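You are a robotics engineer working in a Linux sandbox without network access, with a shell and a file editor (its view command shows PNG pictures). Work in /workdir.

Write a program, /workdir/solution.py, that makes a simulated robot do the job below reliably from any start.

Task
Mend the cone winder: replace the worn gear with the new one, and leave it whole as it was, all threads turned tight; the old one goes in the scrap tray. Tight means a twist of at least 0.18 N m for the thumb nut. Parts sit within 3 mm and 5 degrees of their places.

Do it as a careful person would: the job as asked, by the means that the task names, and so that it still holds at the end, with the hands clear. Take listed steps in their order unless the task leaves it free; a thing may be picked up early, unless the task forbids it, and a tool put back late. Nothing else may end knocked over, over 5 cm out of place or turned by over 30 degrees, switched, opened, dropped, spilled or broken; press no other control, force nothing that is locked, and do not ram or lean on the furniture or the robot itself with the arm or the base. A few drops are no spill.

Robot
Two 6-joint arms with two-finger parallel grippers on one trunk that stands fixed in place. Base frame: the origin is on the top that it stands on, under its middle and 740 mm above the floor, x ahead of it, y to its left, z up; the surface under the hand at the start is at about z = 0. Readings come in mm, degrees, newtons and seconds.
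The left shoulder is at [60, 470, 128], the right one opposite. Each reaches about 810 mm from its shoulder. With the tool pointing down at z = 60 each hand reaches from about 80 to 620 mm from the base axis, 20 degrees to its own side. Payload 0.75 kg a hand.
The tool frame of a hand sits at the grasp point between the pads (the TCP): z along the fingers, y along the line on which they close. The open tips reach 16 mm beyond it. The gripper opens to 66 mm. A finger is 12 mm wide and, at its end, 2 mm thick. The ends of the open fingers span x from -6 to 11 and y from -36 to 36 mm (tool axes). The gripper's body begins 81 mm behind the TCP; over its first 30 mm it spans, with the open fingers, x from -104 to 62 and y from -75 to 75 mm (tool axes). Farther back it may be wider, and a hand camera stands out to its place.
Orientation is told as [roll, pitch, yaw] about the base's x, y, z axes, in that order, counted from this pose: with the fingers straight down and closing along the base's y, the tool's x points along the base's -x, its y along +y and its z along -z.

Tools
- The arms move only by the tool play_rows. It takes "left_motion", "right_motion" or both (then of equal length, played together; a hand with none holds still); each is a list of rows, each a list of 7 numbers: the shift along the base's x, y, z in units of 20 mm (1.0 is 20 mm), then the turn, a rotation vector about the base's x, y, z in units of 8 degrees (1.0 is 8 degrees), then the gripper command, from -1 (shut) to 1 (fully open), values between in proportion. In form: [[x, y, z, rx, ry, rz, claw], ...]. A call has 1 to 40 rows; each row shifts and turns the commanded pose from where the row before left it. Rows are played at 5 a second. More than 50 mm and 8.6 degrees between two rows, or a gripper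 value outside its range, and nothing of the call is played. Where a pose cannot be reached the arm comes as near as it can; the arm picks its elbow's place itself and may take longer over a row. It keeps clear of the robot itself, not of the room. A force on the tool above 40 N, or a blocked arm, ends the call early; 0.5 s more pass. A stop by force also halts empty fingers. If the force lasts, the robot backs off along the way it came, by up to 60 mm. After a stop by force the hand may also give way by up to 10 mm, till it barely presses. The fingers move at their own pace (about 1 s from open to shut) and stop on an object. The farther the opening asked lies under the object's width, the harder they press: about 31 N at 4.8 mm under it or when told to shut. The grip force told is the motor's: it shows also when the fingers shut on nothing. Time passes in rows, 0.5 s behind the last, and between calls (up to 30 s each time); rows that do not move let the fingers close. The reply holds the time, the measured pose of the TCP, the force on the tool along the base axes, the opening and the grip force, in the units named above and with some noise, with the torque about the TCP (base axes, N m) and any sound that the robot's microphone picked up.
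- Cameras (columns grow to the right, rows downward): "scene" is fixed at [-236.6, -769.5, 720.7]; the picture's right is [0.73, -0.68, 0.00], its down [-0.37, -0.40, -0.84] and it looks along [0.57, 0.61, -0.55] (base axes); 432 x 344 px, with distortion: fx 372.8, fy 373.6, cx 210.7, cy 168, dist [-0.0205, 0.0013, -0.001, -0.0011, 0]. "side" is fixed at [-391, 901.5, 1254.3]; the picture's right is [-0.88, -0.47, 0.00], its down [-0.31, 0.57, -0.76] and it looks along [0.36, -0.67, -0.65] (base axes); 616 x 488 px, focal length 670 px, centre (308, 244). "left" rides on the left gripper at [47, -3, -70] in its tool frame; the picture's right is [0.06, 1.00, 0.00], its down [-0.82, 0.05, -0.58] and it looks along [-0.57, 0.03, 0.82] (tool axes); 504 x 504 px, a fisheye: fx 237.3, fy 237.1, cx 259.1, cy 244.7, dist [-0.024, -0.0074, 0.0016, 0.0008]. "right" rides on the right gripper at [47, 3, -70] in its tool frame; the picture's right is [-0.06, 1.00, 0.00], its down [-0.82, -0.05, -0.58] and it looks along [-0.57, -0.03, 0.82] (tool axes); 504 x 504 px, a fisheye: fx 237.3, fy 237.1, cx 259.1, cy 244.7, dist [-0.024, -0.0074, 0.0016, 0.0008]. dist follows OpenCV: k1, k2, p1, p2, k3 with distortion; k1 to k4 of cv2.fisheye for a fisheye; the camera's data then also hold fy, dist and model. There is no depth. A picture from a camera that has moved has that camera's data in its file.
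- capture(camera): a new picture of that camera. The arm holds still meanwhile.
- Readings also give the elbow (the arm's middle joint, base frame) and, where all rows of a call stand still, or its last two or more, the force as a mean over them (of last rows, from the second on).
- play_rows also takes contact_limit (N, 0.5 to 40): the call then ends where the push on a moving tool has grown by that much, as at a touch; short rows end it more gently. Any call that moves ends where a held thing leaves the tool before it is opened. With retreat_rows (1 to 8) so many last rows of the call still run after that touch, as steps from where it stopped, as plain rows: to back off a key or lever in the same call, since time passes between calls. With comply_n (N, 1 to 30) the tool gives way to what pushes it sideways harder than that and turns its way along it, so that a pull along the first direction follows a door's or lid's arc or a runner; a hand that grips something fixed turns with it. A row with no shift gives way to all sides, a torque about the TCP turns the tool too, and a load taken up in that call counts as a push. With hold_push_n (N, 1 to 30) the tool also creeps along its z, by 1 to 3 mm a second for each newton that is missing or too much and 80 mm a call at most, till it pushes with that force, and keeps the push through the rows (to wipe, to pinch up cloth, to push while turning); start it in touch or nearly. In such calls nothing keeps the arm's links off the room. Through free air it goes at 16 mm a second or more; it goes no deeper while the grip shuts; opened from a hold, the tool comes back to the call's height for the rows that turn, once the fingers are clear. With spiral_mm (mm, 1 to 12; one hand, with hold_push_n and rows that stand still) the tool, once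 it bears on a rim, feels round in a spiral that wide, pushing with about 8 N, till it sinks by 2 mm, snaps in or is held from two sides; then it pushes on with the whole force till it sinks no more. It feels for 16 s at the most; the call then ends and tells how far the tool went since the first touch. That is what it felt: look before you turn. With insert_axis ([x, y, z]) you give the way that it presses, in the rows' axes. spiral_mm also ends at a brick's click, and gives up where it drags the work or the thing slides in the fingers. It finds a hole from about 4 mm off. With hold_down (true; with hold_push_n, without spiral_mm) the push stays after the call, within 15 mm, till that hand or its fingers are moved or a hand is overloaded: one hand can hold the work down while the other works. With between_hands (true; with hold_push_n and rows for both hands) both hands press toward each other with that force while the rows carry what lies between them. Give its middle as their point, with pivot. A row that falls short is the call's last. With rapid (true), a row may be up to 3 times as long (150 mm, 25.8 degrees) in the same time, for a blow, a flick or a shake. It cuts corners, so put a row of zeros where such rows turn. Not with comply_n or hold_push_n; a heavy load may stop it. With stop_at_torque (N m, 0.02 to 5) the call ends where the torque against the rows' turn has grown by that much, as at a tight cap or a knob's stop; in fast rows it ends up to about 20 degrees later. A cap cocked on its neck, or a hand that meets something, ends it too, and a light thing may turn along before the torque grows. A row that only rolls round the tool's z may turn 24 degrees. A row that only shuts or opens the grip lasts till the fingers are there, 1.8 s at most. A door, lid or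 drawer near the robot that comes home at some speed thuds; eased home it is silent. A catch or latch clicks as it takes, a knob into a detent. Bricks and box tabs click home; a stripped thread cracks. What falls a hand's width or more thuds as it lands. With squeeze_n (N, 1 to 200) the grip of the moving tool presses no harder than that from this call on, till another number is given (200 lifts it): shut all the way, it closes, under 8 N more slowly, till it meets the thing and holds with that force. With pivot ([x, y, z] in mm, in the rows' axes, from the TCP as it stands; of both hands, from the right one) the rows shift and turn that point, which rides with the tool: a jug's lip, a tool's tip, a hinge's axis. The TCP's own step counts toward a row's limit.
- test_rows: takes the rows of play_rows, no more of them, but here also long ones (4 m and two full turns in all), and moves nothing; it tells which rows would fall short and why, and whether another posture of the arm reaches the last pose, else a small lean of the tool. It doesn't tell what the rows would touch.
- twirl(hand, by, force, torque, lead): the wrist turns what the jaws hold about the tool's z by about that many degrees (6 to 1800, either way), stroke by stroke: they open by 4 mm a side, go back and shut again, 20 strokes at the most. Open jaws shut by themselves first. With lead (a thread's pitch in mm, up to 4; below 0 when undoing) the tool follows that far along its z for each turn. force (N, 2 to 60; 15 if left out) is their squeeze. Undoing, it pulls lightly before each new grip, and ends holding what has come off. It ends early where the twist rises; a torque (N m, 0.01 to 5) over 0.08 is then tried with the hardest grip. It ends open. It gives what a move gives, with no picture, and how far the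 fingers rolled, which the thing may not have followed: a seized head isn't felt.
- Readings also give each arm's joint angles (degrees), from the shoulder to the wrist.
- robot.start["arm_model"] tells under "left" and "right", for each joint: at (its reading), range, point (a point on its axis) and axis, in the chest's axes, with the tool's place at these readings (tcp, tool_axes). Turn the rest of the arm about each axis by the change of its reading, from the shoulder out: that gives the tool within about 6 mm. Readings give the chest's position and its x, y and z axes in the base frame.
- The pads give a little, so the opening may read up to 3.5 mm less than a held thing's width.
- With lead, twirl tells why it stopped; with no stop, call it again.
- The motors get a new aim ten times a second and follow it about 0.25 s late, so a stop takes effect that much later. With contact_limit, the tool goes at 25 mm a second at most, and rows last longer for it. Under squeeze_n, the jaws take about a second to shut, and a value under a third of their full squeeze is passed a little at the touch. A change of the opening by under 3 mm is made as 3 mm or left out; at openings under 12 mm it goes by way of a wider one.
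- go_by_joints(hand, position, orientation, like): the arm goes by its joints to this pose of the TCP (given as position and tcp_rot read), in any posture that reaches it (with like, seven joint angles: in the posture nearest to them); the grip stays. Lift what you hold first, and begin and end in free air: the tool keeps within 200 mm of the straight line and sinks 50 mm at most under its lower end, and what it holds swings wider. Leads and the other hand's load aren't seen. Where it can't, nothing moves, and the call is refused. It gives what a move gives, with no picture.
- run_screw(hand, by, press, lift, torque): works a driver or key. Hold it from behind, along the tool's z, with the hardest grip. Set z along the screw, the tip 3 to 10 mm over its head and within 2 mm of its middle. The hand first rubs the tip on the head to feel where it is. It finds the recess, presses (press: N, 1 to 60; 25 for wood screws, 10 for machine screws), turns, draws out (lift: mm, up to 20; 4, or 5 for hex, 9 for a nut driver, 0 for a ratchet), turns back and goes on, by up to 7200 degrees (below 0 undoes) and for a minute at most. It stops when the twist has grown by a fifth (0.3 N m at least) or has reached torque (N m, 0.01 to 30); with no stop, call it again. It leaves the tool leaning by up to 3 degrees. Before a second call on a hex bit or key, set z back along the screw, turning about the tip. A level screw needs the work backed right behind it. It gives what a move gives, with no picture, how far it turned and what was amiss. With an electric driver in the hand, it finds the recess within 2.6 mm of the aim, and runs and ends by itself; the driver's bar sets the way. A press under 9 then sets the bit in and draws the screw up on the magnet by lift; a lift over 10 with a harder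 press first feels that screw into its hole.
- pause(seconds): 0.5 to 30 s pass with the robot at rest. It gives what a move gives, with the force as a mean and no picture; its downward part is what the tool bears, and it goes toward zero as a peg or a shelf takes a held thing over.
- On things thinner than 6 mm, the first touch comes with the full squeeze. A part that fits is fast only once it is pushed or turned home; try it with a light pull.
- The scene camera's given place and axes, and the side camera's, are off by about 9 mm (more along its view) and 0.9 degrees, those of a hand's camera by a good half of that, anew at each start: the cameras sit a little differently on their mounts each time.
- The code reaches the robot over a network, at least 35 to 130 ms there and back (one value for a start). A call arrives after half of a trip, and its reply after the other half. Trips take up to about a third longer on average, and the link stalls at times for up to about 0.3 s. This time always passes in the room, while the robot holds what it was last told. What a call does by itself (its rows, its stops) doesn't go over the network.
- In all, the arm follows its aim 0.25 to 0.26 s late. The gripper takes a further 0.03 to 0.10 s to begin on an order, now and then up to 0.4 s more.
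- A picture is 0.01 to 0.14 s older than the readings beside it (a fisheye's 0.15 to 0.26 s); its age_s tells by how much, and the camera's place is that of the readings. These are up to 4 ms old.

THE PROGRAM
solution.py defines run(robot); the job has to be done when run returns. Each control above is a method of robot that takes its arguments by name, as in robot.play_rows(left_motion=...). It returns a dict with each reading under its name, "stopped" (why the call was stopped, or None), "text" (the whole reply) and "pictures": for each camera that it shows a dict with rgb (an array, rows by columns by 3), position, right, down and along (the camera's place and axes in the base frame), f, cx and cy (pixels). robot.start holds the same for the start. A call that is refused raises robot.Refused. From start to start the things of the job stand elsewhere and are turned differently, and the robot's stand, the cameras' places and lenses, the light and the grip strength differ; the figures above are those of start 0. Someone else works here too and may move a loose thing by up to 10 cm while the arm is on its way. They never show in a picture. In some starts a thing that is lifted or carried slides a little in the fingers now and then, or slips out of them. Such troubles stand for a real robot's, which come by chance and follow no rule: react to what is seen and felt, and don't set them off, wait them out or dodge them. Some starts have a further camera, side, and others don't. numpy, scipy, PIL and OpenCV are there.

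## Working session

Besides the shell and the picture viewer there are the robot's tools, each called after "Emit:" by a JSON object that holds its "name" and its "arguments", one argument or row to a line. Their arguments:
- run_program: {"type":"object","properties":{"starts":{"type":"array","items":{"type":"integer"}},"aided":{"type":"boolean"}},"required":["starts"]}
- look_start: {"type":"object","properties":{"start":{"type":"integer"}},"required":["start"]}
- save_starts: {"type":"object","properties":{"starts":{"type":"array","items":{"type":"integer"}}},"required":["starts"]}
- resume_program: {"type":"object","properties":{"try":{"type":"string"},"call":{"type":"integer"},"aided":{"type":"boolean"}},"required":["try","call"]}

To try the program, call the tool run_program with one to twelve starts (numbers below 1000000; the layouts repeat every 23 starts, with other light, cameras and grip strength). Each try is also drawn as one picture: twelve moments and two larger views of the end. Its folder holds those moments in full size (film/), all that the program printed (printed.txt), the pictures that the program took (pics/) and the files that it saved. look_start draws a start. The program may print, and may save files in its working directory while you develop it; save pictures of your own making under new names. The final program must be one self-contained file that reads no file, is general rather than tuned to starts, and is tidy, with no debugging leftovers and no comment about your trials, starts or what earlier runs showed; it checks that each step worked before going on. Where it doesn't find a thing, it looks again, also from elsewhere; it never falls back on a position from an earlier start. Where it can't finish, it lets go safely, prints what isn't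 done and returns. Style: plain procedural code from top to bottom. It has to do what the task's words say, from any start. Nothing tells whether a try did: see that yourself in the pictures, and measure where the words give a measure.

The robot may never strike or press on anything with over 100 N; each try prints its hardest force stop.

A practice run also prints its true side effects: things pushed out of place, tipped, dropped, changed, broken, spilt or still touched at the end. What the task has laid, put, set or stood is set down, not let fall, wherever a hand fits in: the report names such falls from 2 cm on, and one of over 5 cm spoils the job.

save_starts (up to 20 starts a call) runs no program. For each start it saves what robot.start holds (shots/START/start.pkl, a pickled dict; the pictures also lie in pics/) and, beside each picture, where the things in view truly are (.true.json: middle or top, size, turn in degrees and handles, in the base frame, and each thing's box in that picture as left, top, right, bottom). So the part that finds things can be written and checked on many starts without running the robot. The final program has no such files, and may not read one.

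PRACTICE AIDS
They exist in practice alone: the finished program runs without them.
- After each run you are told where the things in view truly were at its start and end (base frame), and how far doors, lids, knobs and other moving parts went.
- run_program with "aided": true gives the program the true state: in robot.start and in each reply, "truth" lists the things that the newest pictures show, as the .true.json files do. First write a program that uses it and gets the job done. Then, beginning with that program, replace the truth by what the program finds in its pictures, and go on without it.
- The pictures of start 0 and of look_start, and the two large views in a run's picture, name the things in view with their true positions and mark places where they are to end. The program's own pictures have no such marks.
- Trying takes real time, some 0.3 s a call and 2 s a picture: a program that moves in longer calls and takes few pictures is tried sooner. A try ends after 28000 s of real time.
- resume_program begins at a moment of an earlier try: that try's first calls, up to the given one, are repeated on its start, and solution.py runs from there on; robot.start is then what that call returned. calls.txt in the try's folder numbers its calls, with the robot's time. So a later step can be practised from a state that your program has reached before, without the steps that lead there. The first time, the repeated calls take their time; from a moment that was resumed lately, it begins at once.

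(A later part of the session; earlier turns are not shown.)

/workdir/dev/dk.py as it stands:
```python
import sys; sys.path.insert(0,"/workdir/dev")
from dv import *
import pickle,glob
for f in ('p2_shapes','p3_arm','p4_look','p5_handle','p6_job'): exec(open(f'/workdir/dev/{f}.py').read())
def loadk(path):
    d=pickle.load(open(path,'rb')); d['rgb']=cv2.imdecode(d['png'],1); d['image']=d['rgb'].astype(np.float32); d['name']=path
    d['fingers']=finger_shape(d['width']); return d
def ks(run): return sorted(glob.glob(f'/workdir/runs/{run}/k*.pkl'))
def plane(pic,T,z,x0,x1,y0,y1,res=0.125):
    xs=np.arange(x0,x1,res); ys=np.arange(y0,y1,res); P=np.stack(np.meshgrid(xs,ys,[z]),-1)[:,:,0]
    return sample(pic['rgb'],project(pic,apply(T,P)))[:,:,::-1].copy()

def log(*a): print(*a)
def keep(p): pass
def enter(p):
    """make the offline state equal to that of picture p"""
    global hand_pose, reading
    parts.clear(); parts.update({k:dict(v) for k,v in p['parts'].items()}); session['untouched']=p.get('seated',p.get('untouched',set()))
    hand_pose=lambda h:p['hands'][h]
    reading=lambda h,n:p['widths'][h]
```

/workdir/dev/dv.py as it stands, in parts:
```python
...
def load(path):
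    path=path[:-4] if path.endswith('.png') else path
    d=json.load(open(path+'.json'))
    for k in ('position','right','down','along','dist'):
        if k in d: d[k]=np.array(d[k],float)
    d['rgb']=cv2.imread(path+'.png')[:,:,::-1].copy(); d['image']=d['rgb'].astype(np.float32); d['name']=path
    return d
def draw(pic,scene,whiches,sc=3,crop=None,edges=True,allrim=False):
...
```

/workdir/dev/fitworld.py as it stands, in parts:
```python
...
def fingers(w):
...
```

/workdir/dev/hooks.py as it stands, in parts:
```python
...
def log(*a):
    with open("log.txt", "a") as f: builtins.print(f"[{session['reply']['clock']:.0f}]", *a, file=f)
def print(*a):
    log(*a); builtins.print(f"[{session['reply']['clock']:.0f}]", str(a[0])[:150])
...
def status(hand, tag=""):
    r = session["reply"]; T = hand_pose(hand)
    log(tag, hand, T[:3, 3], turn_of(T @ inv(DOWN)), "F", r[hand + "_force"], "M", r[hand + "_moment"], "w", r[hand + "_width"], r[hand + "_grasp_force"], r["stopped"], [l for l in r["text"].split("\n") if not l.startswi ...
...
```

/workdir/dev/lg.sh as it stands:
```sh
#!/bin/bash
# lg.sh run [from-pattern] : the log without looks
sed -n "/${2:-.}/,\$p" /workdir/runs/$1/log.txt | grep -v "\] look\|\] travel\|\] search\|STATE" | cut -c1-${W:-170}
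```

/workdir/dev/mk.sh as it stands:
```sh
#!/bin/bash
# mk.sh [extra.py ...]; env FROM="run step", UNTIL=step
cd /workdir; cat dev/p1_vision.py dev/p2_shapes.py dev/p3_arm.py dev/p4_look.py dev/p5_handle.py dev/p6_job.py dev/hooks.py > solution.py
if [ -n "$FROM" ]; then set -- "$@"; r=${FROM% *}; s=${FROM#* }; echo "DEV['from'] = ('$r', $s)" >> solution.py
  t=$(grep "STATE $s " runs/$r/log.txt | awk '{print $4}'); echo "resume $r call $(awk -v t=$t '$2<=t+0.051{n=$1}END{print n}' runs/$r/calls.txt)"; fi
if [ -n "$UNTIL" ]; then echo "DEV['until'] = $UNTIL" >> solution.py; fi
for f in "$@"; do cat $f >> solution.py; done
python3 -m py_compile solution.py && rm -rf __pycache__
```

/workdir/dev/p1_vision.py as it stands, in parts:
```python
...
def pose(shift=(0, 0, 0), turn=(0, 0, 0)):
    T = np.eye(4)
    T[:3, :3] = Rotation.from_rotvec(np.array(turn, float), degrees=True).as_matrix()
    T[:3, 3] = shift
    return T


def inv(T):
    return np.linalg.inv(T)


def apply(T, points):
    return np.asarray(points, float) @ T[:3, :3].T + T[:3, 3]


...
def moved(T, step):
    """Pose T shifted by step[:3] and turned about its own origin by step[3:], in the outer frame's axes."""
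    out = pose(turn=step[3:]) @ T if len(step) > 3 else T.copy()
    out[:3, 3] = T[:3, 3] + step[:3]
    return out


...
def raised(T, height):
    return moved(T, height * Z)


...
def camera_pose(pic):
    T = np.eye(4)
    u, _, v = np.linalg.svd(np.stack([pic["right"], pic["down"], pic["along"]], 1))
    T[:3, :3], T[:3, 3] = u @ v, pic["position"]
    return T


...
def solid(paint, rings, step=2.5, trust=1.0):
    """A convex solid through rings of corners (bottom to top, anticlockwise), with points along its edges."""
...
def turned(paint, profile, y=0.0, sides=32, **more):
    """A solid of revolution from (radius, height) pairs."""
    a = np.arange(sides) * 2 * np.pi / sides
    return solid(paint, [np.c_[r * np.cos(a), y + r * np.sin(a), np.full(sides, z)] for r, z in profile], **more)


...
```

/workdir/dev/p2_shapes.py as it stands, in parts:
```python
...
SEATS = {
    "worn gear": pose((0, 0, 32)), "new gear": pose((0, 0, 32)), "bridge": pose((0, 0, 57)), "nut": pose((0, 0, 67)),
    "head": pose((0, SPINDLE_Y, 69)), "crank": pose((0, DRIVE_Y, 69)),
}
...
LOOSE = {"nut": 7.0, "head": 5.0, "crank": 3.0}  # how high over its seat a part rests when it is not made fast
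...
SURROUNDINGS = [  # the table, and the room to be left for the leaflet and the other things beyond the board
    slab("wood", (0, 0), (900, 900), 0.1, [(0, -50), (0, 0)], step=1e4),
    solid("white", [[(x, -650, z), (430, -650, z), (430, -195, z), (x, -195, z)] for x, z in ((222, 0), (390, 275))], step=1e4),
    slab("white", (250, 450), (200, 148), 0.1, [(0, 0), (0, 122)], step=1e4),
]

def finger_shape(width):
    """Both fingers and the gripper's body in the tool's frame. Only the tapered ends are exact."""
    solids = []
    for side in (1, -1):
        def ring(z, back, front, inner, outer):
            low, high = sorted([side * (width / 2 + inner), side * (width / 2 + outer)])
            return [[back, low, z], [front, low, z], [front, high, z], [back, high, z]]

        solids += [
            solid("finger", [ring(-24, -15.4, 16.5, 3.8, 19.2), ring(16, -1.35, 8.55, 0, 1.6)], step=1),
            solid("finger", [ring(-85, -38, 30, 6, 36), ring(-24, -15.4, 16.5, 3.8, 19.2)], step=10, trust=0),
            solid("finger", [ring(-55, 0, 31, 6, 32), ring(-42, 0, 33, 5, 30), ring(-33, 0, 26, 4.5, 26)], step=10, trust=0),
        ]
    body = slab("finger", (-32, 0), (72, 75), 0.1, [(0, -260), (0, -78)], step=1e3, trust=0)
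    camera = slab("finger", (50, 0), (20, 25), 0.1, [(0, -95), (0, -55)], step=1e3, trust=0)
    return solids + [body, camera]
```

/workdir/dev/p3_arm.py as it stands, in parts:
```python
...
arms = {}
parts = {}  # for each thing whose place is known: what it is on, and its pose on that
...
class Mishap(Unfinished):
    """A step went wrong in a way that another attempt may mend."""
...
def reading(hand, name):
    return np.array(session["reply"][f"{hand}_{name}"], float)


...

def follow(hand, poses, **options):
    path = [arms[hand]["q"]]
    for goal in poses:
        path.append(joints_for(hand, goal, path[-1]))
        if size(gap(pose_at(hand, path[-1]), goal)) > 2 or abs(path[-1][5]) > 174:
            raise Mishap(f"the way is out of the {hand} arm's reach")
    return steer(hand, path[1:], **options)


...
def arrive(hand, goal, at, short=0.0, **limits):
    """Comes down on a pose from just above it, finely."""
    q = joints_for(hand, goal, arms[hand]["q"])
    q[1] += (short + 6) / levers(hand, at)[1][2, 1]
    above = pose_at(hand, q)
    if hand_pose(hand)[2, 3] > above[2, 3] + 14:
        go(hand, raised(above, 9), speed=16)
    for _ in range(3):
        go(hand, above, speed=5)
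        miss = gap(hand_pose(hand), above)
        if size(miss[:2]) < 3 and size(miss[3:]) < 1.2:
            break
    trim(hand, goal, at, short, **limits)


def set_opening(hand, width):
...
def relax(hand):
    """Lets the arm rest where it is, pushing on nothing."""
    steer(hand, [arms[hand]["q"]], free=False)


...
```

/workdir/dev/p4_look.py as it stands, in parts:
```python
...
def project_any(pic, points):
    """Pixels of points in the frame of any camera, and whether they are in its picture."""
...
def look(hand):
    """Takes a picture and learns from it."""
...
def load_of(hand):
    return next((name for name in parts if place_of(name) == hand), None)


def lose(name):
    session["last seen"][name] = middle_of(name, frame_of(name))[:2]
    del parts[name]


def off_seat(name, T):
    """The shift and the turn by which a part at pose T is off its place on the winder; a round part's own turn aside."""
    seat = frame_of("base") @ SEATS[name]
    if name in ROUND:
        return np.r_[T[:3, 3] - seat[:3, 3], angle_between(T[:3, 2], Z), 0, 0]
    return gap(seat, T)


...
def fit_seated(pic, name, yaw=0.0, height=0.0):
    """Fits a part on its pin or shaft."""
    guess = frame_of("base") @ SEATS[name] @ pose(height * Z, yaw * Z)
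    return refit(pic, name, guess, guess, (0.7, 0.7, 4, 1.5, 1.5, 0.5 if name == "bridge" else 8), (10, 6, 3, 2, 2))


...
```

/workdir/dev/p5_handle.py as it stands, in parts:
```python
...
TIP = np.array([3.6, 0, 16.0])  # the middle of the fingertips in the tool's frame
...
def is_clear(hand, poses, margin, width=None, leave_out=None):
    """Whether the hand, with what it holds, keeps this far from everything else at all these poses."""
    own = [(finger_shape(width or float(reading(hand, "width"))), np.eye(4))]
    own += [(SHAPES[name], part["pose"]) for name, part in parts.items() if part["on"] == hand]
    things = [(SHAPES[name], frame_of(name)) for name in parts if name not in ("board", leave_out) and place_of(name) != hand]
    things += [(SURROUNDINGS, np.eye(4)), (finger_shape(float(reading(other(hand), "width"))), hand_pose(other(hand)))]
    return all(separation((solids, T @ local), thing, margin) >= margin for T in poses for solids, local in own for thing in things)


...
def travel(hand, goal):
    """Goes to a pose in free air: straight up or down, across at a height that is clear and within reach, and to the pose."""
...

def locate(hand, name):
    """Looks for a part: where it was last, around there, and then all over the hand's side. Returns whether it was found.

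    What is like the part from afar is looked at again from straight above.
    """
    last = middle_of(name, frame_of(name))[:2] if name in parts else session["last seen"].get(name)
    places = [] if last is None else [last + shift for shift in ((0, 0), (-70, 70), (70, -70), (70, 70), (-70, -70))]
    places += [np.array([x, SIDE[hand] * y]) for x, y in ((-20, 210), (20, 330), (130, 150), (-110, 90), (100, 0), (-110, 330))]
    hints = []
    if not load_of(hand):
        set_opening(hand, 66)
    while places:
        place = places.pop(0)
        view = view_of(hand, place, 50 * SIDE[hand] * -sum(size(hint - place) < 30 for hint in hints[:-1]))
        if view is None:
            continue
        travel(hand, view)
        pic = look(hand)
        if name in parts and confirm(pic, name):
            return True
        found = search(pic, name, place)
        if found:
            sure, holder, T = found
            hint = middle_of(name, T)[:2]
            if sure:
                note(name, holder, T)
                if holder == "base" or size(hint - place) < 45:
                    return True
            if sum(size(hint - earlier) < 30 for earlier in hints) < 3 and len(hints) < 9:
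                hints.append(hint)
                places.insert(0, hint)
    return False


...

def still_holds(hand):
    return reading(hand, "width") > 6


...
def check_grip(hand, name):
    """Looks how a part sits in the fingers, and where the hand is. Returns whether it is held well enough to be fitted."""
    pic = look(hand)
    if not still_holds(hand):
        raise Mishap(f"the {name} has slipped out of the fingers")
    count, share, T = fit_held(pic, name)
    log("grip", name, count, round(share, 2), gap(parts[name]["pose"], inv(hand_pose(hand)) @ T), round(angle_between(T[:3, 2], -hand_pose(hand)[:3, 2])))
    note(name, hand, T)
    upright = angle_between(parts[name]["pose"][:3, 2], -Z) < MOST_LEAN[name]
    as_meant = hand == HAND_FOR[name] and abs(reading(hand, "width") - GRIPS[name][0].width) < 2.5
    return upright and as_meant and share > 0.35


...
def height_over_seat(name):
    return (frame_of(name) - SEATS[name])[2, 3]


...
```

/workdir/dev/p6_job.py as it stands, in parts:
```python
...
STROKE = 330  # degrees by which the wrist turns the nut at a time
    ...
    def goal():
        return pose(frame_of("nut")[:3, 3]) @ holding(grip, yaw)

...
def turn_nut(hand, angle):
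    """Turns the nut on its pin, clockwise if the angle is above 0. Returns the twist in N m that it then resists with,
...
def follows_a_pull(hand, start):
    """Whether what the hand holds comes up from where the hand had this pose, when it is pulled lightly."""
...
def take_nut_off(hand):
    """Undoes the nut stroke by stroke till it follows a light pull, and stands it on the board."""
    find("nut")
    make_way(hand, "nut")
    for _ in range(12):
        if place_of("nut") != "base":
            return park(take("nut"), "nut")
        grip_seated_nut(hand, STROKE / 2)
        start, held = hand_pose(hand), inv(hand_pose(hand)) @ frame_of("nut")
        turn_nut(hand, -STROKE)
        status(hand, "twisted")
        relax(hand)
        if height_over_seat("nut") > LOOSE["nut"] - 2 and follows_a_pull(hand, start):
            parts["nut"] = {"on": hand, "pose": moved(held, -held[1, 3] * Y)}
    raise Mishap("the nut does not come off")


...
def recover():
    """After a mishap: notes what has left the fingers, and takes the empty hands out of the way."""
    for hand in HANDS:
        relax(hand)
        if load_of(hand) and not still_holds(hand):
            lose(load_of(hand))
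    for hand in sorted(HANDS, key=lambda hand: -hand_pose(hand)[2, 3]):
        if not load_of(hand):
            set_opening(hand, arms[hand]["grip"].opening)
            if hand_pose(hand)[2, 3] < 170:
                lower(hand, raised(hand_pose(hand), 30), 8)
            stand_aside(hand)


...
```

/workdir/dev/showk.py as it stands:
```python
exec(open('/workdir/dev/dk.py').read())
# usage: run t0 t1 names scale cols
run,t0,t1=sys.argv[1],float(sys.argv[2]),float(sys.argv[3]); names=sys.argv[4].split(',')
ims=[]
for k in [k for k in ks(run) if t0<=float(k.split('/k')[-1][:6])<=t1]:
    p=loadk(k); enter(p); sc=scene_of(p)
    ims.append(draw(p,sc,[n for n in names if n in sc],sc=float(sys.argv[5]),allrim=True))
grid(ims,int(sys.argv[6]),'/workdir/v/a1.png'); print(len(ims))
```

```bash
cd /workdir; cat > /tmp/p1.py <<'E'
import sys; sys.path.insert(0,'/workdir/dev')
from dk import *
post=[turned("black",[(45,0),(45,25)]),turned("black",[(20,25),(20,800)],step=10)]
st=pickle.load(open('/workdir/shots/0/start.pkl','rb')); ims=[]
for cam in ('side','scene'):
    p=st['pictures'][cam]; im=cv2.resize(p['rgb'][:,:,::-1],None,fx=2,fy=2)
    for s in post:
        px,ok=project_any(p,apply(inv(camera_pose(p)),s['corners']))
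        for u,v in px[ok]: cv2.circle(im,(int(u*2+.5),int(v*2+.5)),1,(255,0,255),-1)
    ims.append(cv2.resize(im,(900,713)))
k=[k for k in ks('041_start9') if '/k0500' in k or '/k0499' in k][0]; p=loadk(k); enter(p)
sc={'post':(post,p['room']@pose((-205,-60,0)))}; ims.append(cv2.resize(draw(p,sc,['post'],sc=2,allrim=True),(713,713)))
cv2.imwrite('/workdir/v/a1.png',np.concatenate([ims[0],ims[2]],1))
E
python3 /tmp/p1.py; grep -n "out of reach" runs/041_start9/calls.txt | head -3 | cut -c1-400; python3 - <<'E'
import pickle
T,_=pickle.load(open('/workdir/runs/041_start9/trace.pkl','rb'))
for t in T:
    if 'out of reach' in t['reply']['text']: print(t['reply']['clock'],[l for l in t['reply']['text'].split('\n') if 'reach' in l],t['reply']['left_position'],t['reply']['left_tcp_rot']); break
E
```

```text
515.5 ["left hand out of reach, approached as far as the arm can: row 20 (row 20: the arm would meet the robot's body; short by 2.0 mm and 4.0 degrees)"] [41.0, -5.7, 231.8] [1.7, -3.7, -170.6]
```

View /workdir/v/a1.png

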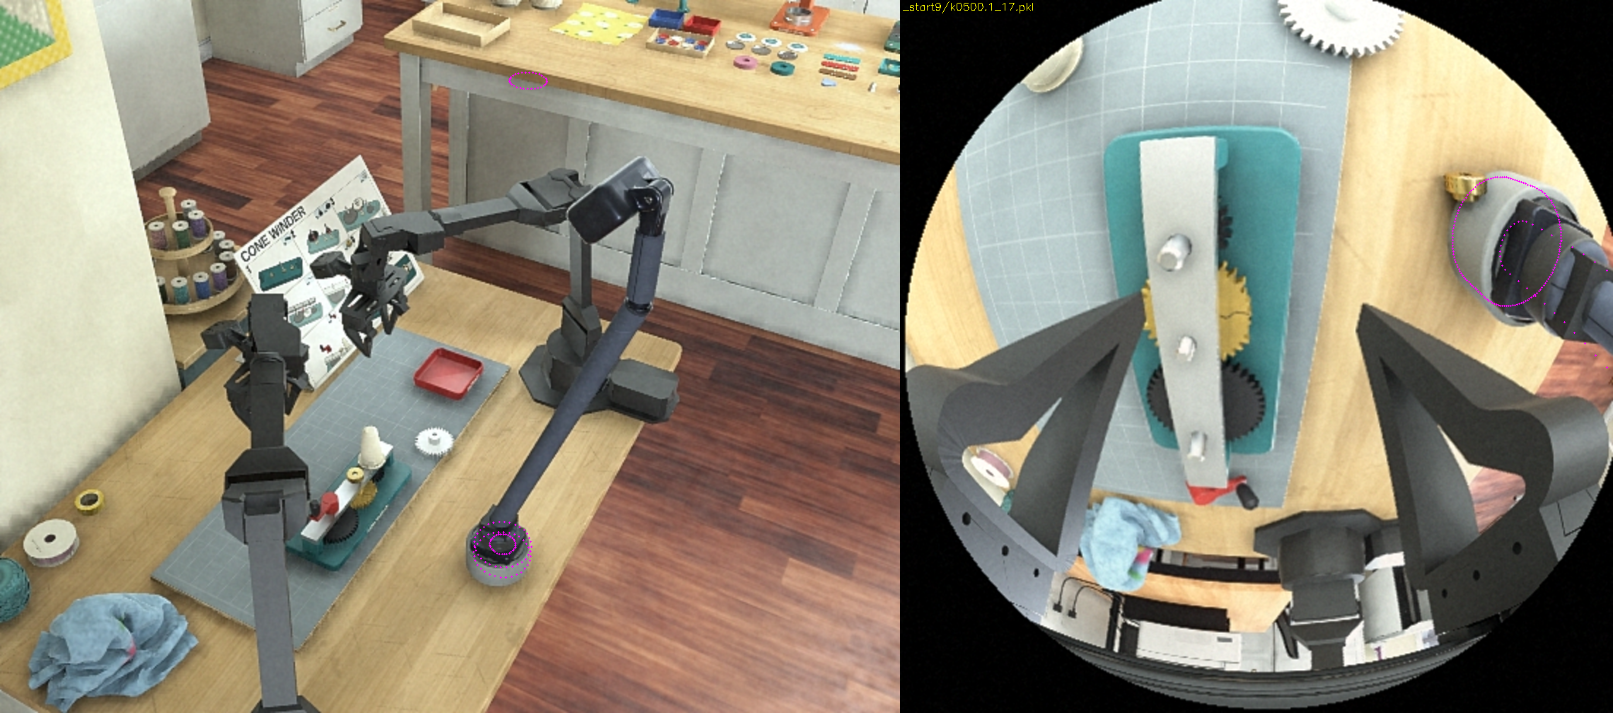

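```bash
cd /workdir; python3 - <<'E'
p='dev/p2_shapes.py'; s=open(p).read()
s=s.replace('''

def finger_shape(width):''','''TRUNK = [  # the robot's own foot and its pole, which leans back, in the base frame
    turned("black", [(48, 0), (48, 85)], sides=12, step=1e4),
    solid("black", [[(x + 25 * a, 25 * b, z) for a, b in ((1, 1), (-1, 1), (-1, -1), (1, -1))] for x, z in ((0, 85), (-130, 480))], step=1e4),
]


def finger_shape(width):''')
open(p,'w').write(s)
p='dev/p3_arm.py'; s=open(p).read()
s=s.replace('''def follow(hand, poses, **options):
''','''def follow(hand, poses, **options):
    check_hold(hand)
''')
open(p,'w').write(s)
p='dev/p5_handle.py'; s=open(p).read()
s=s.replace('''    things += [(SURROUNDINGS, np.eye(4)), (finger_shape''','''    things += [(SURROUNDINGS, np.eye(4)), (TRUNK, arms[hand]["frame"])]
    things += [(finger_shape''')
s=s.replace('''        if view is None:
            continue
        travel(hand, view)
        pic = look(hand)
''','''        if view is None or not reach_view(hand, view):
            continue
        pic = look(hand)
''')
s=s.replace('''def locate(hand, name):''','''def reach_view(hand, view):
    try:
        travel(hand, view)
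    except Mishap as trouble:
        check_hold(hand)
        print(f"Looking from elsewhere, as {trouble}")
        return False
    return True


def locate(hand, name):''')
s=s.replace('''def still_holds(hand):
    return reading(hand, "width") > 6
''','''def check_hold(hand):
    """Makes sure that what a hand is to hold is still between its fingers."""
    name = load_of(hand)
    if name and reading(hand, "width") < 10:
        lose(name)
        raise Mishap(f"the {name} has slipped out of the fingers")
''')
s=s.replace('''    if not still_holds(hand):
        raise Mishap(f"the {name} has slipped out of the fingers")
    count, share, T = fit_held''','''    check_hold(hand)
    count, share, T = fit_held''')
s=s.replace('''def check_hold(hand):
    """Makes sure that what a hand is to hold is still between its fingers."""
    name = load_of(hand)
    if name and reading(hand, "width") < 10:
        lose(name)
        raise Mishap(f"the {name} has slipped out of the fingers")
''','''def has_dropped(hand):
    """Whether a part that the hand is to hold has left its fingers."""
    return load_of(hand) is not None and reading(hand, "width") < 10


def check_hold(hand):
    if has_dropped(hand):
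        raise Mishap(f"the {load_of(hand)} has slipped out of the fingers")
''')
open(p,'w').write(s)
p='dev/p6_job.py'; s=open(p).read()
s=s.replace('''        if load_of(hand) and not still_holds(hand):''','''        if has_dropped(hand):''')
s=s.replace('''    look(hand)
    (trim if near else arrive)(hand, goal(), TIP, across=0.9, along=1.8, about=5)
''','''    pic = look(hand)
    count, share, T = max((fit_seated(pic, "nut", 0, height) for height in (0, 2.5, 5, 7.5)), key=lambda found: found[0])
    log("nut at", count, round(share, 2), off_seat("nut", T), round(height_over_seat("nut"), 1))
    if share < 0.25:
        lose("nut")
        raise Mishap("the nut is not on its pin")
    if share > 0.5:
        parts["nut"]["pose"] = raised(SEATS["nut"], np.clip(off_seat("nut", T)[2], 0, LOOSE["nut"]))
    (trim if near else arrive)(hand, goal(), TIP, across=0.9, along=1.8, about=5)
''')
old=s[s.index("        turn_nut(hand, -STROKE)\n"):s.index('''    raise Mishap("the nut does not come off")''')]
new='''        for _ in range(3):
            turn_nut(hand, -STROKE / 3)
            status(hand, "twisted")
            if height_over_seat("nut") > LOOSE["nut"] - 1.5 and follows_a_pull(hand, start):
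                parts["nut"] = {"on": hand, "pose": moved(held, -held[1, 3] * Y)}
                break
        relax(hand)
'''
s=s.replace(old,new); open(p,'w').write(s)
E
grep -n "still_holds" dev/p*.py; sed -n '/^def take_nut_off/,/^def start_nut/p' dev/p6_job.py; FROM="040_start9 5" dev/mk.sh
```

```text
def take_nut_off(hand):
    """Undoes the nut stroke by stroke till it follows a light pull, and stands it on the board."""
    find("nut")
    make_way(hand, "nut")
    for _ in range(12):
        if place_of("nut") != "base":
            return park(take("nut"), "nut")
        grip_seated_nut(hand, STROKE / 2)
        start, held = hand_pose(hand), inv(hand_pose(hand)) @ frame_of("nut")
        for _ in range(3):
            turn_nut(hand, -STROKE / 3)
            status(hand, "twisted")
            if height_over_seat("nut") > LOOSE["nut"] - 1.5 and follows_a_pull(hand, start):
                parts["nut"] = {"on": hand, "pose": moved(held, -held[1, 3] * Y)}
                break
        relax(hand)
    raise Mishap("the nut does not come off")


def start_nut(hand):
resume 040_start9 call 96
```

Emit:
{"name": "resume_program", "arguments": {
  "try": "040_start9",
  "call": 96
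}}

```text
start 9: the program ran to its end; ended at 1062 s after 531 calls; force stops 0; side effects: none; picture: runs/042_start9/film.png
truly, at the start (base frame, mm): drive gear middle [205.0, 132.0, 58.0], turned -90.0 degrees; spindle gear middle [205.0, 10.0, 58.0], turned -90.0 degrees; new gear middle [138.0, -124.0, 23.0], turned 19.0 degrees; bridge plate middle [205.0, 80.0, 62.0], turned -90.0 degrees; thumb nut middle [205.0, 60.0, 75.0], turned -90.0 degrees; winding head middle [205.0, 10.0, 104.0], turned -90.0 degrees; winder crank middle [205.0, 149.0, 96.0], turned -90.0 degrees; worn gear middle [205.0, 60.0, 44.0], turned -84.0 degrees; scrap tray top [220.0, -290.0, 15.0], turned -90.0 degrees; cone winder project board middle [270.0, -20.0, 6.0], turned -90.0 degrees; cone winder base middle [205.0, 80.0, 44.0], turned -90.0 degrees; scrap tray middle [220.0, -290.0, 22.0], turned -90.0 degrees; cone winder leaflet middle [531.0, -393.0, 133.0], turned -89.0 degrees; blue t-shirt middle [372.0, 471.0, 34.0], its own corners (two of the hem, then the upper outer ends) [[372.0, 402.0, 2.0], [372.0, 459.0, 1.0], [466.0, 500.0, 1.0], [290.0, 412.0, 5.0]], the middle of its top edge [377.0, 562.0, 2.0], 21% lying open; paper tape roll middle [600.0, 270.0, 8.0], turned -90.0 degrees; ribbon reel middle [590.0, 365.0, 11.0], turned -20.0 degrees
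truly, at the end (base frame, mm): drive gear middle [205.0, 132.0, 58.0], turned -86.0 degrees; spindle gear middle [205.0, 10.0, 58.0], turned -89.0 degrees; new gear middle [205.0, 60.0, 44.0], turned 25.0 degrees; bridge plate middle [205.0, 81.0, 62.0], turned -90.0 degrees; thumb nut middle [205.0, 60.0, 75.0], turned -53.0 degrees; winding head middle [205.0, 10.0, 103.0], turned -93.0 degrees; winder crank middle [205.0, 149.0, 96.0], turned -90.0 degrees; worn gear middle [220.0, -290.0, 27.0], turned -85.0 degrees; scrap tray top [220.0, -290.0, 15.0], turned -90.0 degrees; scrap tray middle [220.0, -290.0, 22.0], turned -90.0 degrees; cone winder project board middle [270.0, -20.0, 6.0], turned -90.0 degrees; cone winder base middle [205.0, 80.0, 44.0], turned -90.0 degrees; blue t-shirt middle [372.0, 471.0, 34.0], its own corners (two of the hem, then the upper outer ends) [[372.0, 402.0, 2.0], [372.0, 459.0, 1.0], [466.0, 500.0, 1.0], [290.0, 412.0, 5.0]], the middle of its top edge [377.0, 562.0, 2.0], 21% lying open; cone winder leaflet middle [531.0, -393.0, 133.0], turned -89.0 degrees; ribbon reel middle [590.0, 365.0, 11.0], turned -20.0 degrees; paper tape roll middle [600.0, 270.0, 8.0], turned -90.0 degrees
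[558] Mishap: the bridge does not go down
[999] Mishap: the crank does not sit in its place
[1062] The cone winder is mended, and the worn gear is in the scrap tray.
```

```bash
cd /workdir; ls runs | tail -3; W=190 dev/lg.sh 042_start9 "STEP 6" | grep -v "confirm\|\] trim" | head -130
```

```text
040_start9
041_start9
042_start9
[192] STEP 6 take_nut_off left
[201] nut at 72 0.7 [ 0.16 -0.1   0.1   0.13  0.    0.  ] 0.0
[214] shut nut left [-2.33  3.36 87.14] [  0.1   -0.03 124.66] F [1.5, -0.6, -0.1] M [0.03, 0.17, -0.04] w 25.9 33.2 None []
[217] twisted left [-2.46 -3.08 87.42] [  -1.15   -2.15 -125.88] F [2.5, -4.0, 7.3] M [0.21, 0.03, -0.03] w 25.9 33.0 None []
[221] twisted left [ 3.88 -1.19 87.73] [ -0.99  -2.   -16.25] F [1.2, 0.9, 5.3] M [0.01, 0.04, -0.04] w 25.9 32.9 None []
[224] twisted left [-0.44  4.09 87.67] [-0.32 -0.67 93.97] F [0.4, 2.0, 5.9] M [-0.08, 0.11, -0.03] w 25.5 32.9 None []
[230] nut at 72 0.69 [ 0.18 -0.14  1.88  0.19  0.    0.  ] 1.2
[237] shut nut left [-1.43  2.34 87.92] [ -0.39   0.13 123.54] F [-0.6, 1.9, 0.6] M [-0.12, 0.11, -0.05] w 25.5 32.6 None []
[241] twisted left [-1.56 -1.97 88.33] [  -0.76   -1.85 -126.66] F [1.5, 1.6, 6.2] M [0.18, -0.01, -0.03] w 25.5 34.0 None []
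[244] twisted left [ 3.35 -1.18 88.66] [ -0.9   -2.13 -17.34] F [0.2, 3.6, 3.1] M [0.22, -0.07, -0.04] w 25.5 32.7 None []
[247] twisted left [-0.39  3.68 88.79] [-0.54 -0.82 92.79] F [0.0, 3.8, 2.2] M [0.04, -0.18, -0.06] w 25.5 33.2 None []
[253] nut at 64 0.62 [ 0.14 -0.11  2.77  0.18  0.    0.  ] 3.0
[257] shut nut left [-2.17  3.01 90.17] [ -0.33  -0.47 123.7 ] F [-0.1, 1.7, 0.1] M [-0.02, 0.03, 0.01] w 25.2 33.0 None []
[261] twisted left [-2.28 -2.8  90.48] [  -0.63   -1.83 -126.44] F [0.5, -1.7, 6.7] M [0.23, 0.14, -0.04] w 25.2 33.0 None []
[264] twisted left [ 3.32 -1.   90.52] [ -0.82  -2.26 -17.22] F [0.6, 1.0, 1.3] M [0.19, -0.08, -0.02] w 25.2 33.3 None []
[268] twisted left [-0.11  3.63 90.57] [-0.81 -1.08 93.11] F [-0.3, 3.0, 3.2] M [0.03, 0.0, -0.03] w 25.5 33.2 None []
[274] nut at 63 0.61 [ 0.24 -0.28  3.97  0.29  0.    0.  ] 3.9
[281] shut nut left [-2.21  2.8  90.95] [ -0.47  -0.3  124.7 ] F [-0.7, 0.8, 0.3] M [-0.12, 0.08, 0.0] w 25.5 32.7 None []
[284] twisted left [-2.21 -3.02 91.37] [  -0.64   -2.05 -125.63] F [0.6, -3.1, 5.6] M [0.22, 0.07, -0.05] w 25.5 32.9 None []
[288] twisted left [ 3.24 -1.13 91.57] [ -0.73  -2.34 -16.3 ] F [-0.5, -0.2, 1.2] M [0.21, -0.05, -0.01] w 25.2 32.9 None []
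[291] twisted left [-0.26  3.65 91.64] [-0.62 -0.84 93.82] F [-0.7, 2.0, 4.6] M [0.0, -0.11, -0.06] w 25.5 33.2 None []
[297] nut at 63 0.61 [ 0.13 -0.25  4.84  0.2   0.    0.  ] 5.1
[301] shut nut left [-2.03  2.92 91.2 ] [ -0.3   -0.19 123.69] F [-0.8, -0.1, 0.1] M [-0.07, 0.0, -0.03] w 25.2 33.1 None []
[304] twisted left [-1.82 -2.91 91.64] [  -0.7    -1.98 -126.42] F [-0.7, -2.6, 1.5] M [0.26, 0.11, -0.04] w 25.5 32.7 None []
[308] twisted left [ 3.3 -0.8 91.8] [ -0.8   -2.15 -17.1 ] F [-1.0, 2.4, 2.5] M [0.11, 0.03, -0.07] w 25.2 32.9 None []
[310] pull left [ 3.24 -0.82 92.04] [ -0.72  -2.29 -16.9 ] F [2.3, -7.0, -7.9] M [0.03, 0.09, 0.0] w 25.2 33.3 None []
[315] twisted left [-0.3   3.42 91.98] [-0.72 -1.15 93.14] F [0.6, 0.4, 1.5] M [0.03, -0.14, -0.03] w 25.5 33.2 None []
[317] pull left [-0.21  3.53 92.17] [-0.67 -1.07 93.53] F [3.2, -6.7, -10.1] M [0.08, -0.04, -0.01] w 25.5 32.8 None []
[324] nut at 63 0.6 [ 0.13 -0.09  5.67  0.17  0.    0.  ] 6.0
[330] shut nut left [-1.75  2.62 92.7 ] [ -0.13   0.03 123.3 ] F [0.1, -1.9, -0.8] M [-0.08, 0.04, 0.03] w 25.2 33.0 None []
[333] twisted left [-2.07 -2.65 92.88] [  -0.57   -2.27 -127.  ] F [1.0, -4.8, 5.4] M [0.22, 0.05, -0.02] w 25.5 32.5 None []
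[336] pull left [-2.06 -2.58 93.18] [  -0.37   -2.63 -126.69] F [4.4, -9.8, -9.7] M [0.1, 0.15, -0.04] w 25.5 32.6 None []
[340] twisted left [ 3.09 -0.79 93.17] [ -1.01  -2.83 -17.33] F [0.4, -2.6, -0.7] M [0.08, -0.01, -0.01] w 25.2 33.3 None []
[343] pull left [ 3.04 -0.72 93.41] [ -0.94  -3.08 -17.13] F [2.5, -3.2, -7.2] M [-0.14, 0.06, -0.01] w 25.2 32.4 None []
[347] twisted left [-0.3   3.41 93.06] [-1.66 -1.49 92.75] F [1.0, -1.2, 1.5] M [0.0, -0.08, -0.03] w 25.5 32.6 None []
[350] pull left [-0.31  3.42 93.25] [-1.6  -1.42 93.04] F [1.8, -5.0, -7.1] M [0.01, 0.03, -0.01] w 25.5 32.7 None []
[357] nut at 62 0.6 [ 0.19 -0.14  7.61  0.21  0.    0.  ] 6.8
[367] shut nut left [-1.52  2.71 95.94] [ -0.54   0.43 125.3 ] F [0.7, -1.9, 1.3] M [0.06, 0.0, -0.01] w 25.5 33.4 None []
[371] twisted left [-1.97 -2.15 96.41] [  -0.48   -2.32 -124.97] F [1.0, 2.2, 7.2] M [0.29, 0.04, -0.03] w 25.5 33.0 None []
[373] pull left [-2.06 -2.08 96.61] [  -0.29   -2.67 -124.76] F [3.2, -5.6, -7.5] M [0.11, 0.27, -0.07] w 25.5 32.9 None []
[378] twisted left [ 2.2   0.1  96.67] [ -1.24  -3.06 -15.52] F [-0.5, 1.1, 0.1] M [-0.14, -0.02, 0.04] w 25.2 33.1 None []
[380] pull left [  2.36  -0.05 104.21] [ -1.81  -3.66 -15.11] F [1.1, -2.8, -1.8] M [-0.09, -0.04, 0.02] w 25.2 32.8 None []
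[392] grip nut 54 0.52 [ 0.08 -0.01  0.22 -0.01  0.04 -0.  ] 1
[397] down nut left [ 85.38 207.08  33.33] [  0.68   0.24 -90.  ] F [-3.1, 2.8, 15.8] M [0.07, 0.15, -0.03] w 25.2 32.5 None []
[400] STEP 7 take_bridge_off left
[423] shut bridge left [ 0.57 25.3  76.55] [-0.58  0.27 90.12] F [-1.5, 1.1, -0.5] M [-0.21, -0.05, 0.06] w 29.2 32.9 None []
[428] grip bridge 250 0.96 [-0.26  0.33  0.03  0.04  0.18 -0.02] 0
[432] grip bridge 271 0.99 [-0.01 -0.   -0.05  0.03 -0.01  0.01] 0
[435] down bridge left [145.57 125.85  31.07] [-0.38  0.06 90.06] F [-3.3, 4.7, 10.9] M [0.07, 0.33, 0.0] w 29.2 33.4 None []
[436] STEP 8 scrap_worn_gear right
[453] shut worn gear right [ 0.73 -3.16 59.99] [  0.3   -0.02 -80.16] F [-1.2, -2.4, -0.3] M [0.09, -0.04, -0.01] w 20.7 32.7 None []
[460] grip worn gear 147 0.69 [-0.15  0.18 -0.28  0.05 -0.05 -5.53] 0
[471] grip worn gear 146 0.66 [ 0.05  0.03 -0.15  0.03 -0.06  0.03] 0
[477] down worn gear right [  15.82 -353.37   42.85] [  0.37   0.19 -80.34] F [0.3, 0.6, 6.9] M [-0.16, -0.02, -0.06] w 20.7 32.5 None []
[480] STEP 9 fit_loose new gear
[498] shut new gear right [ -66.18 -187.98   37.52] [ -0.28  -0.01 -80.18] F [-0.3, -0.5, 1.3] M [-0.15, -0.04, 0.0] w 20.7 32.9 None []
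[500] grip new gear 171 0.81 [-0.08  0.25  0.16 -0.06  0.03 -0.03] 0
[504] grip new gear 190 0.9 [ 0.05  0.   -0.04  0.01 -0.1  -5.09] 0
[513] grip new gear 196 0.93 [ 0.01  0.01  0.07 -0.04  0.11 -0.16] 0
[522] over new gear [-0.22  0.26 48.57  0.13  0.    0.  ]
[523] sunk new gear [-0.07 -0.69 38.21  0.96  0.    0.  ] [ 0.2 -0.8  1. ]
[529] in 0.4 right [ 0.45 -3.65 58.8 ] [ -0.38  -0.15 -80.09] F [-0.1, 0.4, 12.2] M [-0.11, -0.01, -0.02] w 20.0 32.9 None []
[533] seated new gear 188 0.9 [-0.    0.18  0.56  0.08  0.    0.  ]
[533] STEP 10 fit_loose bridge
[535] grip bridge 269 0.99 [ 0.04  0.   -0.08 -0.    0.01  0.  ] 0
[545] grip bridge 234 0.88 [-0.02  0.01  0.07 -0.01  0.19 -0.01] 0
[550] grip bridge 232 0.89 [ 0.02 -0.   -0.03 -0.    0.01 -0.  ] 0
[554] over bridge [ 0.54 -0.19 24.04 -0.44  0.05  0.1 ]
[555] sunk bridge [-0.16  0.64 14.74  0.65  0.58  0.07] [ 0.1 -1.1 -0.7]
[558] in 7.4 left [ 0.9  25.32 83.87] [-0.74  0.23 90.09] F [-2.6, 6.2, 24.6] M [0.16, 0.12, -0.07] w 29.6 33.0 None []
[558] Mishap: the bridge does not go down
[564] grip bridge 232 0.89 [ 0.17 -0.02 -2.22  0.    3.77 -0.01] 4
[566] grip bridge 235 0.88 [-0.05 -0.   -0.09  0.    0.1  -0.  ] 4
[570] grip bridge 226 0.87 [-0.01 -0.01  0.07 -0.02 -0.16 -0.02] 4
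[576] over bridge [-0.46  0.01 23.12 -0.04  0.33 -0.29]
[578] sunk bridge [-0.89  0.78 15.43  0.65  0.75 -0.2 ] [-0.8 -1.7  0.6]
[582] in -0.6 left [ 0.15 24.33 75.37] [ 2.45 -2.86 89.85] F [-0.8, 2.2, 19.1] M [0.24, 0.15, -0.03] w 29.2 32.6 None []
[585] seated bridge 160 0.94 [ 0.28 -0.03  0.67 -0.07  0.17 -0.27]
[585] STEP 11 put_nut_on left
[607] shut nut left [ 89.69 211.13  31.98] [-1.03 -1.83  0.23] F [-1.3, 1.1, -0.6] M [-0.03, -0.06, 0.03] w 25.5 32.8 None []
[608] grip nut 81 0.78 [ 0.17  0.09  0.03 -0.01  0.02  0.  ] 0
[617] grip nut 51 0.5 [ 0.14  0.11 -0.11 -0.   -0.    0.  ] 0
[622] grip nut 51 0.52 [-0.02  0.07 -0.03  0.    0.05  0.  ] 0
[632] over nut [ 0.16 -0.04 14.33  0.49  0.    0.  ]
[633] sunk nut [-0.08 -0.03  7.38  0.38  0.    0.  ] [-1.9  3.8  2.1]
[644] twisted left [-2.66  3.79 93.58] [  1.56  -0.36 125.4 ] F [-1.3, 3.6, 3.3] M [0.04, -0.02, 0.05] w 25.2 33.1 None []
[646] pull left [-2.56  3.8  93.89] [  1.68  -0.42 125.31] F [1.1, -3.1, -7.4] M [-0.04, -0.01, 0.01] w 25.2 32.4 None []
[652] nut at 47 0.47 [ 0.03 -0.07  5.92  0.08  0.    0.  ] 5.7
[658] shut nut left [-0.1   3.88 91.93] [ 0.04  0.02 93.9 ] F [0.5, 0.3, -0.4] M [-0.08, -0.04, -0.02] w 25.2 33.8 None []
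[678] twisted [0.03, 0.1, 0.09, 0.03, 0.09, 0.04, 0.07, 0.03, 0.08, 0.01, 0.02, 0.06, 0.04, 0.06, 0.03, 0.07] left [-2.61  2.87 91.45] [  0.87   0.8  135.03] F [0.7, -0.5, -3.6] M [-0.07, 0.
[683] nut at 52 0.52 [-0.22 -0.28  5.36  0.3   0.    0.  ] 4.6
[689] shut nut left [-0.02  4.   91.28] [ 0.21  0.19 93.79] F [-0.8, 2.3, 0.8] M [-0.01, 0.02, -0.02] w 25.9 33.3 None []
[708] twisted [0.06, 0.05, 0.07, 0.09, 0.02, 0.02, 0.03, 0.04, 0.02, 0.07, 0.05, 0.04, 0.07, 0.07, 0.06, 0.05] left [-2.57  2.9  90.66] [  1.09   1.14 134.61] F [1.7, 1.0, -3.0] M [-0.08, 0.
[714] nut at 50 0.5 [-0.08 -0.2   4.09  0.19  0.    0.  ] 4.2
[718] shut nut left [-0.27  4.41 92.08] [ 0.42  0.11 94.2 ] F [-1.0, 2.5, -0.4] M [-0.07, -0.06, 0.0] w 25.9 33.5 None []
[738] twisted [0.05, 0.06, 0.06, 0.01, 0.07, 0.03, -0.01, 0.05, 0.02, 0.01, 0.06, 0.07, 0.1, 0.08, 0.07, 0.08] left [-2.78  3.16 91.31] [  0.88   0.8  135.02] F [-0.9, 1.9, 0.6] M [-0.02, 0.
[744] nut at 54 0.55 [ 0.01 -0.33  3.47  0.19  0.    0.  ] 3.1
[748] shut nut left [-0.26  3.99 91.  ] [ 0.14  0.44 93.66] F [0.0, 2.1, 0.1] M [-0.08, -0.02, -0.03] w 25.5 33.0 None []
[768] twisted [0.09, 0.06, 0.07, 0.05, 0.01, -0.01, 0.01, 0.01, 0.04, 0.05, 0.01, 0.08, 0.05, 0.1, 0.04, 0.05] left [-2.97  2.87 90.43] [  1.     1.19 134.29] F [0.8, 0.8, 1.2] M [-0.09, 0.0
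[773] nut at 48 0.49 [-0.19 -0.23  1.8   0.23  0.    0.  ] 2.4
[777] shut nut left [-0.15  3.65 91.05] [-0.08  0.35 93.36] F [1.4, -0.2, 0.2] M [-0.01, 0.06, 0.02] w 25.9 32.7 None []
[797] twisted [0.06, 0.07, 0.06, 0.06, 0.03, 0.04, 0.01, -0.01, 0.02, 0.06, 0.05, 0.11, 0.04, 0.08, 0.04, 0.04] left [-2.6   2.74 90.03] [  0.81   1.41 134.37] F [0.9, 2.1, -0.2] M [-0.04, 0
[803] nut at 55 0.56 [-0.06 -0.11  0.55  0.15  0.    0.  ] 1.3
[812] shut nut left [-0.45  4.45 86.18] [ 0.42 -0.18 94.27] F [-0.6, 1.6, 0.4] M [-0.08, -0.17, 0.01] w 25.9 33.5 None []
[828] twisted [0.04, 0.05, 0.07, 0.09, 0.04, 0.05, 0.02, 0.03, 0.05, 0.05, 0.05, 0.16, 0.4] left [-3.83 -0.58 84.89] [  -1.77   -1.91 -163.38] F [0.4, -1.9, -0.5] M [-0.04, 0.0, 0.4] w 25.5 
[832] nut at 91 0.87 [-0.1   0.21  0.5   0.11  0.    0.  ] 0.0
[844] shut nut left [ 0.9  -3.42 86.6 ] [  0.21  -0.51 -69.71] F [-0.5, 0.8, 0.8] M [0.02, 0.14, 0.09] w 25.5 32.7 None []
[846] tighten [0.   0.4  0.44]
[850] seated nut 81 0.79 [0.1  0.09 0.13 0.12 0.   0.  ]
[850] STEP 12 press_on head
[874] shut head right [ 101.15 -166.88   36.34] [ -0.59  -0.29 -79.6 ] F [0.3, 0.0, -0.3] M [0.05, -0.06, 0.0] w 34.4 32.9 None []
[876] grip head 72 0.76 [ 0.03  0.12 -0.16 -0.06  0.15 -0.  ] 0
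[880] grip head 70 0.79 [ 0.2   0.06 -0.05 -0.05  0.24  0.  ] 0
[885] grip head 71 0.77 [ 0.03  0.02 -0.04  0.05 -0.08  0.01] 0
[889] over head [-0.36  0.04 17.73  0.25  0.    0.  ]
[890] sunk head [-0.24 -0.57 10.81  0.65  0.    0.  ] [ 0.5 -1.2  0.7]
[892] press 6 3.9 right [  0.19 -52.57  97.85] [ -0.03  -0.16 -80.05] F [1.0, 1.4, 12.8] M [-0.22, 0.09, 0.0] w 34.4 33.3 None []
[894] press 12 -0.6 right [ -0.32 -53.3   93.26] [  0.13  -0.01 -80.05] F [2.3, 3.5, 16.5] M [-0.12, 0.07, 0.01] w 34.4 33.0 None ['heard: snap']
[894] press 18 -0.6 right [ -0.15 -52.97  93.31] [ -0.26  -0.12 -80.1 ] F [-0.6, -4.0, 15.0] M [0.17, 0.07, 0.04] w 34.4 32.9 None []
[899] seated head 84 1.0 [-0.02 -0.05 -0.27  0.1   0.    0.  ]
[899] STEP 13 press_on crank
[946] shut crank left [  9.35 207.03  38.79] [-20.35   0.67 177.86] F [0.6, -1.5, 0.7] M [-0.12, -0.01, -0.02] w 25.2 33.1 None []
[947] grip crank 96 0.73 [ 0.05 -0.07  0.09 -0.2   0.07  0.62] 15
[963] grip crank 55 0.42 [ 0.07  0.2   0.15 -0.06  0.77  0.09] 16
[974] grip crank 71 0.55 [-0.68  0.46  0.97 -3.18 -2.45  0.76] 14
[988] over crank [ 0.07 -0.61 19.05 -0.79 -0.3   0.57]
[990] sunk crank [-0.2   0.26 11.49  0.31  0.12  0.54] [-0.2  1.9  0. ]
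[992] press 6 -0.2 left [-1.14 73.1  94.24] [  8.18 -13.09  89.57] F [1.0, 0.9, 12.9] M [0.22, 0.14, 0.01] w 24.8 32.5 None []
[992] press 12 -0.1 left [-1.14 73.   94.34] [  8.18 -13.09  89.57] F [0.1, 0.4, 9.6] M [0.21, 0.05, 0.0] w 24.8 33.1 None []
[993] press 18 -0.7 left [-1.07 72.32 93.77] [  7.96 -12.84  89.78] F [-0.5, 2.0, 14.6] M [0.25, 0.09, -0.05] w 24.8 33.1 None []
```

```bash
cd /workdir; W=220 dev/lg.sh 042_start9 "STEP 13" | head -60; python3 dev/showk.py 042_start9 945 1000 crank 0.9 4
```

```text
[899] STEP 13 press_on crank
[909] confirm crank 123 1.0 [ 21.38 208.34  17.18] [-27.72   0.42  50.15] [-2.25 -0.07  0.29  0.16  0.55 -0.46]
[924] confirm crank 121 0.98 [ 21.3  208.54  17.35] [-27.09   0.11  50.49] [-0.09  0.2   0.17  0.44  0.72 -0.15]
[927] confirm crank 119 0.94 [ 21.27 208.29  17.41] [-26.98   0.24  50.55] [-0.03 -0.25  0.06 -0.19  0.12  0.07]
[944] trim 9 [0.62 0.36 0.64] [ 0.08  1.31 -0.74  0.84]
[946] shut crank left [  9.35 207.03  38.79] [-20.35   0.67 177.86] F [0.6, -1.5, 0.7] M [-0.12, -0.01, -0.02] w 25.2 33.1 None []
[947] grip crank 96 0.73 [ 0.05 -0.07  0.09 -0.2   0.07  0.62] 15
[963] grip crank 55 0.42 [ 0.07  0.2   0.15 -0.06  0.77  0.09] 16
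[974] trim 4 [0.47 0.57 0.67] [ 0.65  0.35 -9.66  0.46]
[974] grip crank 71 0.55 [-0.68  0.46  0.97 -3.18 -2.45  0.76] 14
[988] trim 7 [0.85 0.13 0.1 ] [-0.07  0.61 -4.05 -0.57]
[988] over crank [ 0.07 -0.61 19.05 -0.79 -0.3   0.57]
[990] sunk crank [-0.2   0.26 11.49  0.31  0.12  0.54] [-0.2  1.9  0. ]
[992] press 6 -0.2 left [-1.14 73.1  94.24] [  8.18 -13.09  89.57] F [1.0, 0.9, 12.9] M [0.22, 0.14, 0.01] w 24.8 32.5 None []
[992] press 12 -0.1 left [-1.14 73.   94.34] [  8.18 -13.09  89.57] F [0.1, 0.4, 9.6] M [0.21, 0.05, 0.0] w 24.8 33.1 None []
[993] press 18 -0.7 left [-1.07 72.32 93.77] [  7.96 -12.84  89.78] F [-0.5, 2.0, 14.6] M [0.25, 0.09, -0.05] w 24.8 33.1 None []
[994] press 24 -1.7 left [-1.38 72.53 92.75] [  8.04 -12.76  89.78] F [1.2, -0.8, 9.2] M [-0.05, 0.11, -0.01] w 24.8 33.1 None ['heard: snap']
[995] press 30 -1.8 left [-1.38 72.63 92.65] [  8.04 -12.76  89.78] F [0.5, 1.1, 12.9] M [-0.03, 0.1, 0.01] w 24.8 32.9 None []
[999] seated crank 91 0.83 [ 0.25 -0.15 -0.24  0.24  0.32 -3.99]
[999] Mishap: the crank does not sit in its place
[1027] trim 3 [0.48 0.62 0.5 ] [-0.41 -0.86  0.54 -0.28]
[1029] shut crank left [ 0.85 76.73 91.27] [ 0.86 -0.34 86.18] F [-0.2, 0.6, -0.3] M [-0.09, -0.09, -0.01] w 24.8 32.8 None []
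[1029] press 6 0.0 left [-0.22 77.38 91.52] [ 0.   -0.34 90.16] F [2.4, -5.4, 3.7] M [0.04, 0.01, -0.07] w 24.8 32.9 None []
[1030] press 12 -0.1 left [-0.21 77.29 91.35] [ 0.23 -0.42 90.27] F [-1.2, -0.4, 6.9] M [-0.19, -0.04, -0.03] w 24.8 32.7 None []
[1031] press 18 -0.3 left [-0.19 77.1  91.18] [ 0.47 -0.5  90.27] F [0.2, 0.4, 11.5] M [-0.1, -0.04, -0.03] w 24.8 33.3 None []
[1032] press 24 -0.3 left [-0.21 77.1  91.15] [ 0.39 -0.42 90.27] F [2.9, -3.7, 19.6] M [0.03, 0.01, 0.03] w 24.8 33.1 None []
[1033] press 30 -0.4 left [-0.13 77.2  91.13] [ 0.32 -0.34 90.16] F [1.5, -2.9, 16.6] M [-0.18, -0.12, 0.08] w 24.8 33.3 None []
[1034] press 36 -0.4 left [-0.21 77.2  91.06] [ 0.4  -0.42 90.17] F [1.6, -2.1, 16.8] M [-0.14, -0.05, -0.05] w 24.8 32.9 None []
[1034] press 42 -1.2 left [-0.53 77.   90.33] [ 0.32 -0.33 90.15] F [4.3, -6.7, 25.9] M [-0.03, -0.07, 0.04] w 24.8 32.9 None []
[1035] press 48 -1.5 left [-0.6  77.18 89.97] [ 0.32 -0.49 90.16] F [2.5, -3.8, 25.3] M [-0.17, -0.07, -0.04] w 24.8 33.5 None []
[1036] press 54 -1.8 left [-0.82 77.5  89.65] [ 0.4  -0.41 90.15] F [3.7, -8.9, 26.7] M [-0.06, -0.07, 0.01] w 24.8 33.4 None []
[1039] pull left [-0.2  77.96 90.55] [-0.   -0.5  90.26] F [2.7, -8.2, -12.4] M [0.1, 0.07, 0.02] w 24.8 33.1 None []
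[1043] seated crank 108 0.96 [ 0.21 -0.23  0.03  0.11  0.26 -0.12]
[1043] STEP 14 finish right
[1055] confirm tray 152 0.97 [  15.02 -349.92   11.53] [ 0.04 -0.13 57.3 ] [-0.37 -0.55  0.16  0.01  0.02 -0.09]
[1058] confirm worn gear 205 0.65 [  15.01 -350.56   15.34] [-0.37  0.04 57.3 ] [-0.31  0.25  0.32  0.3  -0.3   0.08]
[1062] The cone winder is mended, and the worn gear is in the scrap tray.
4
```

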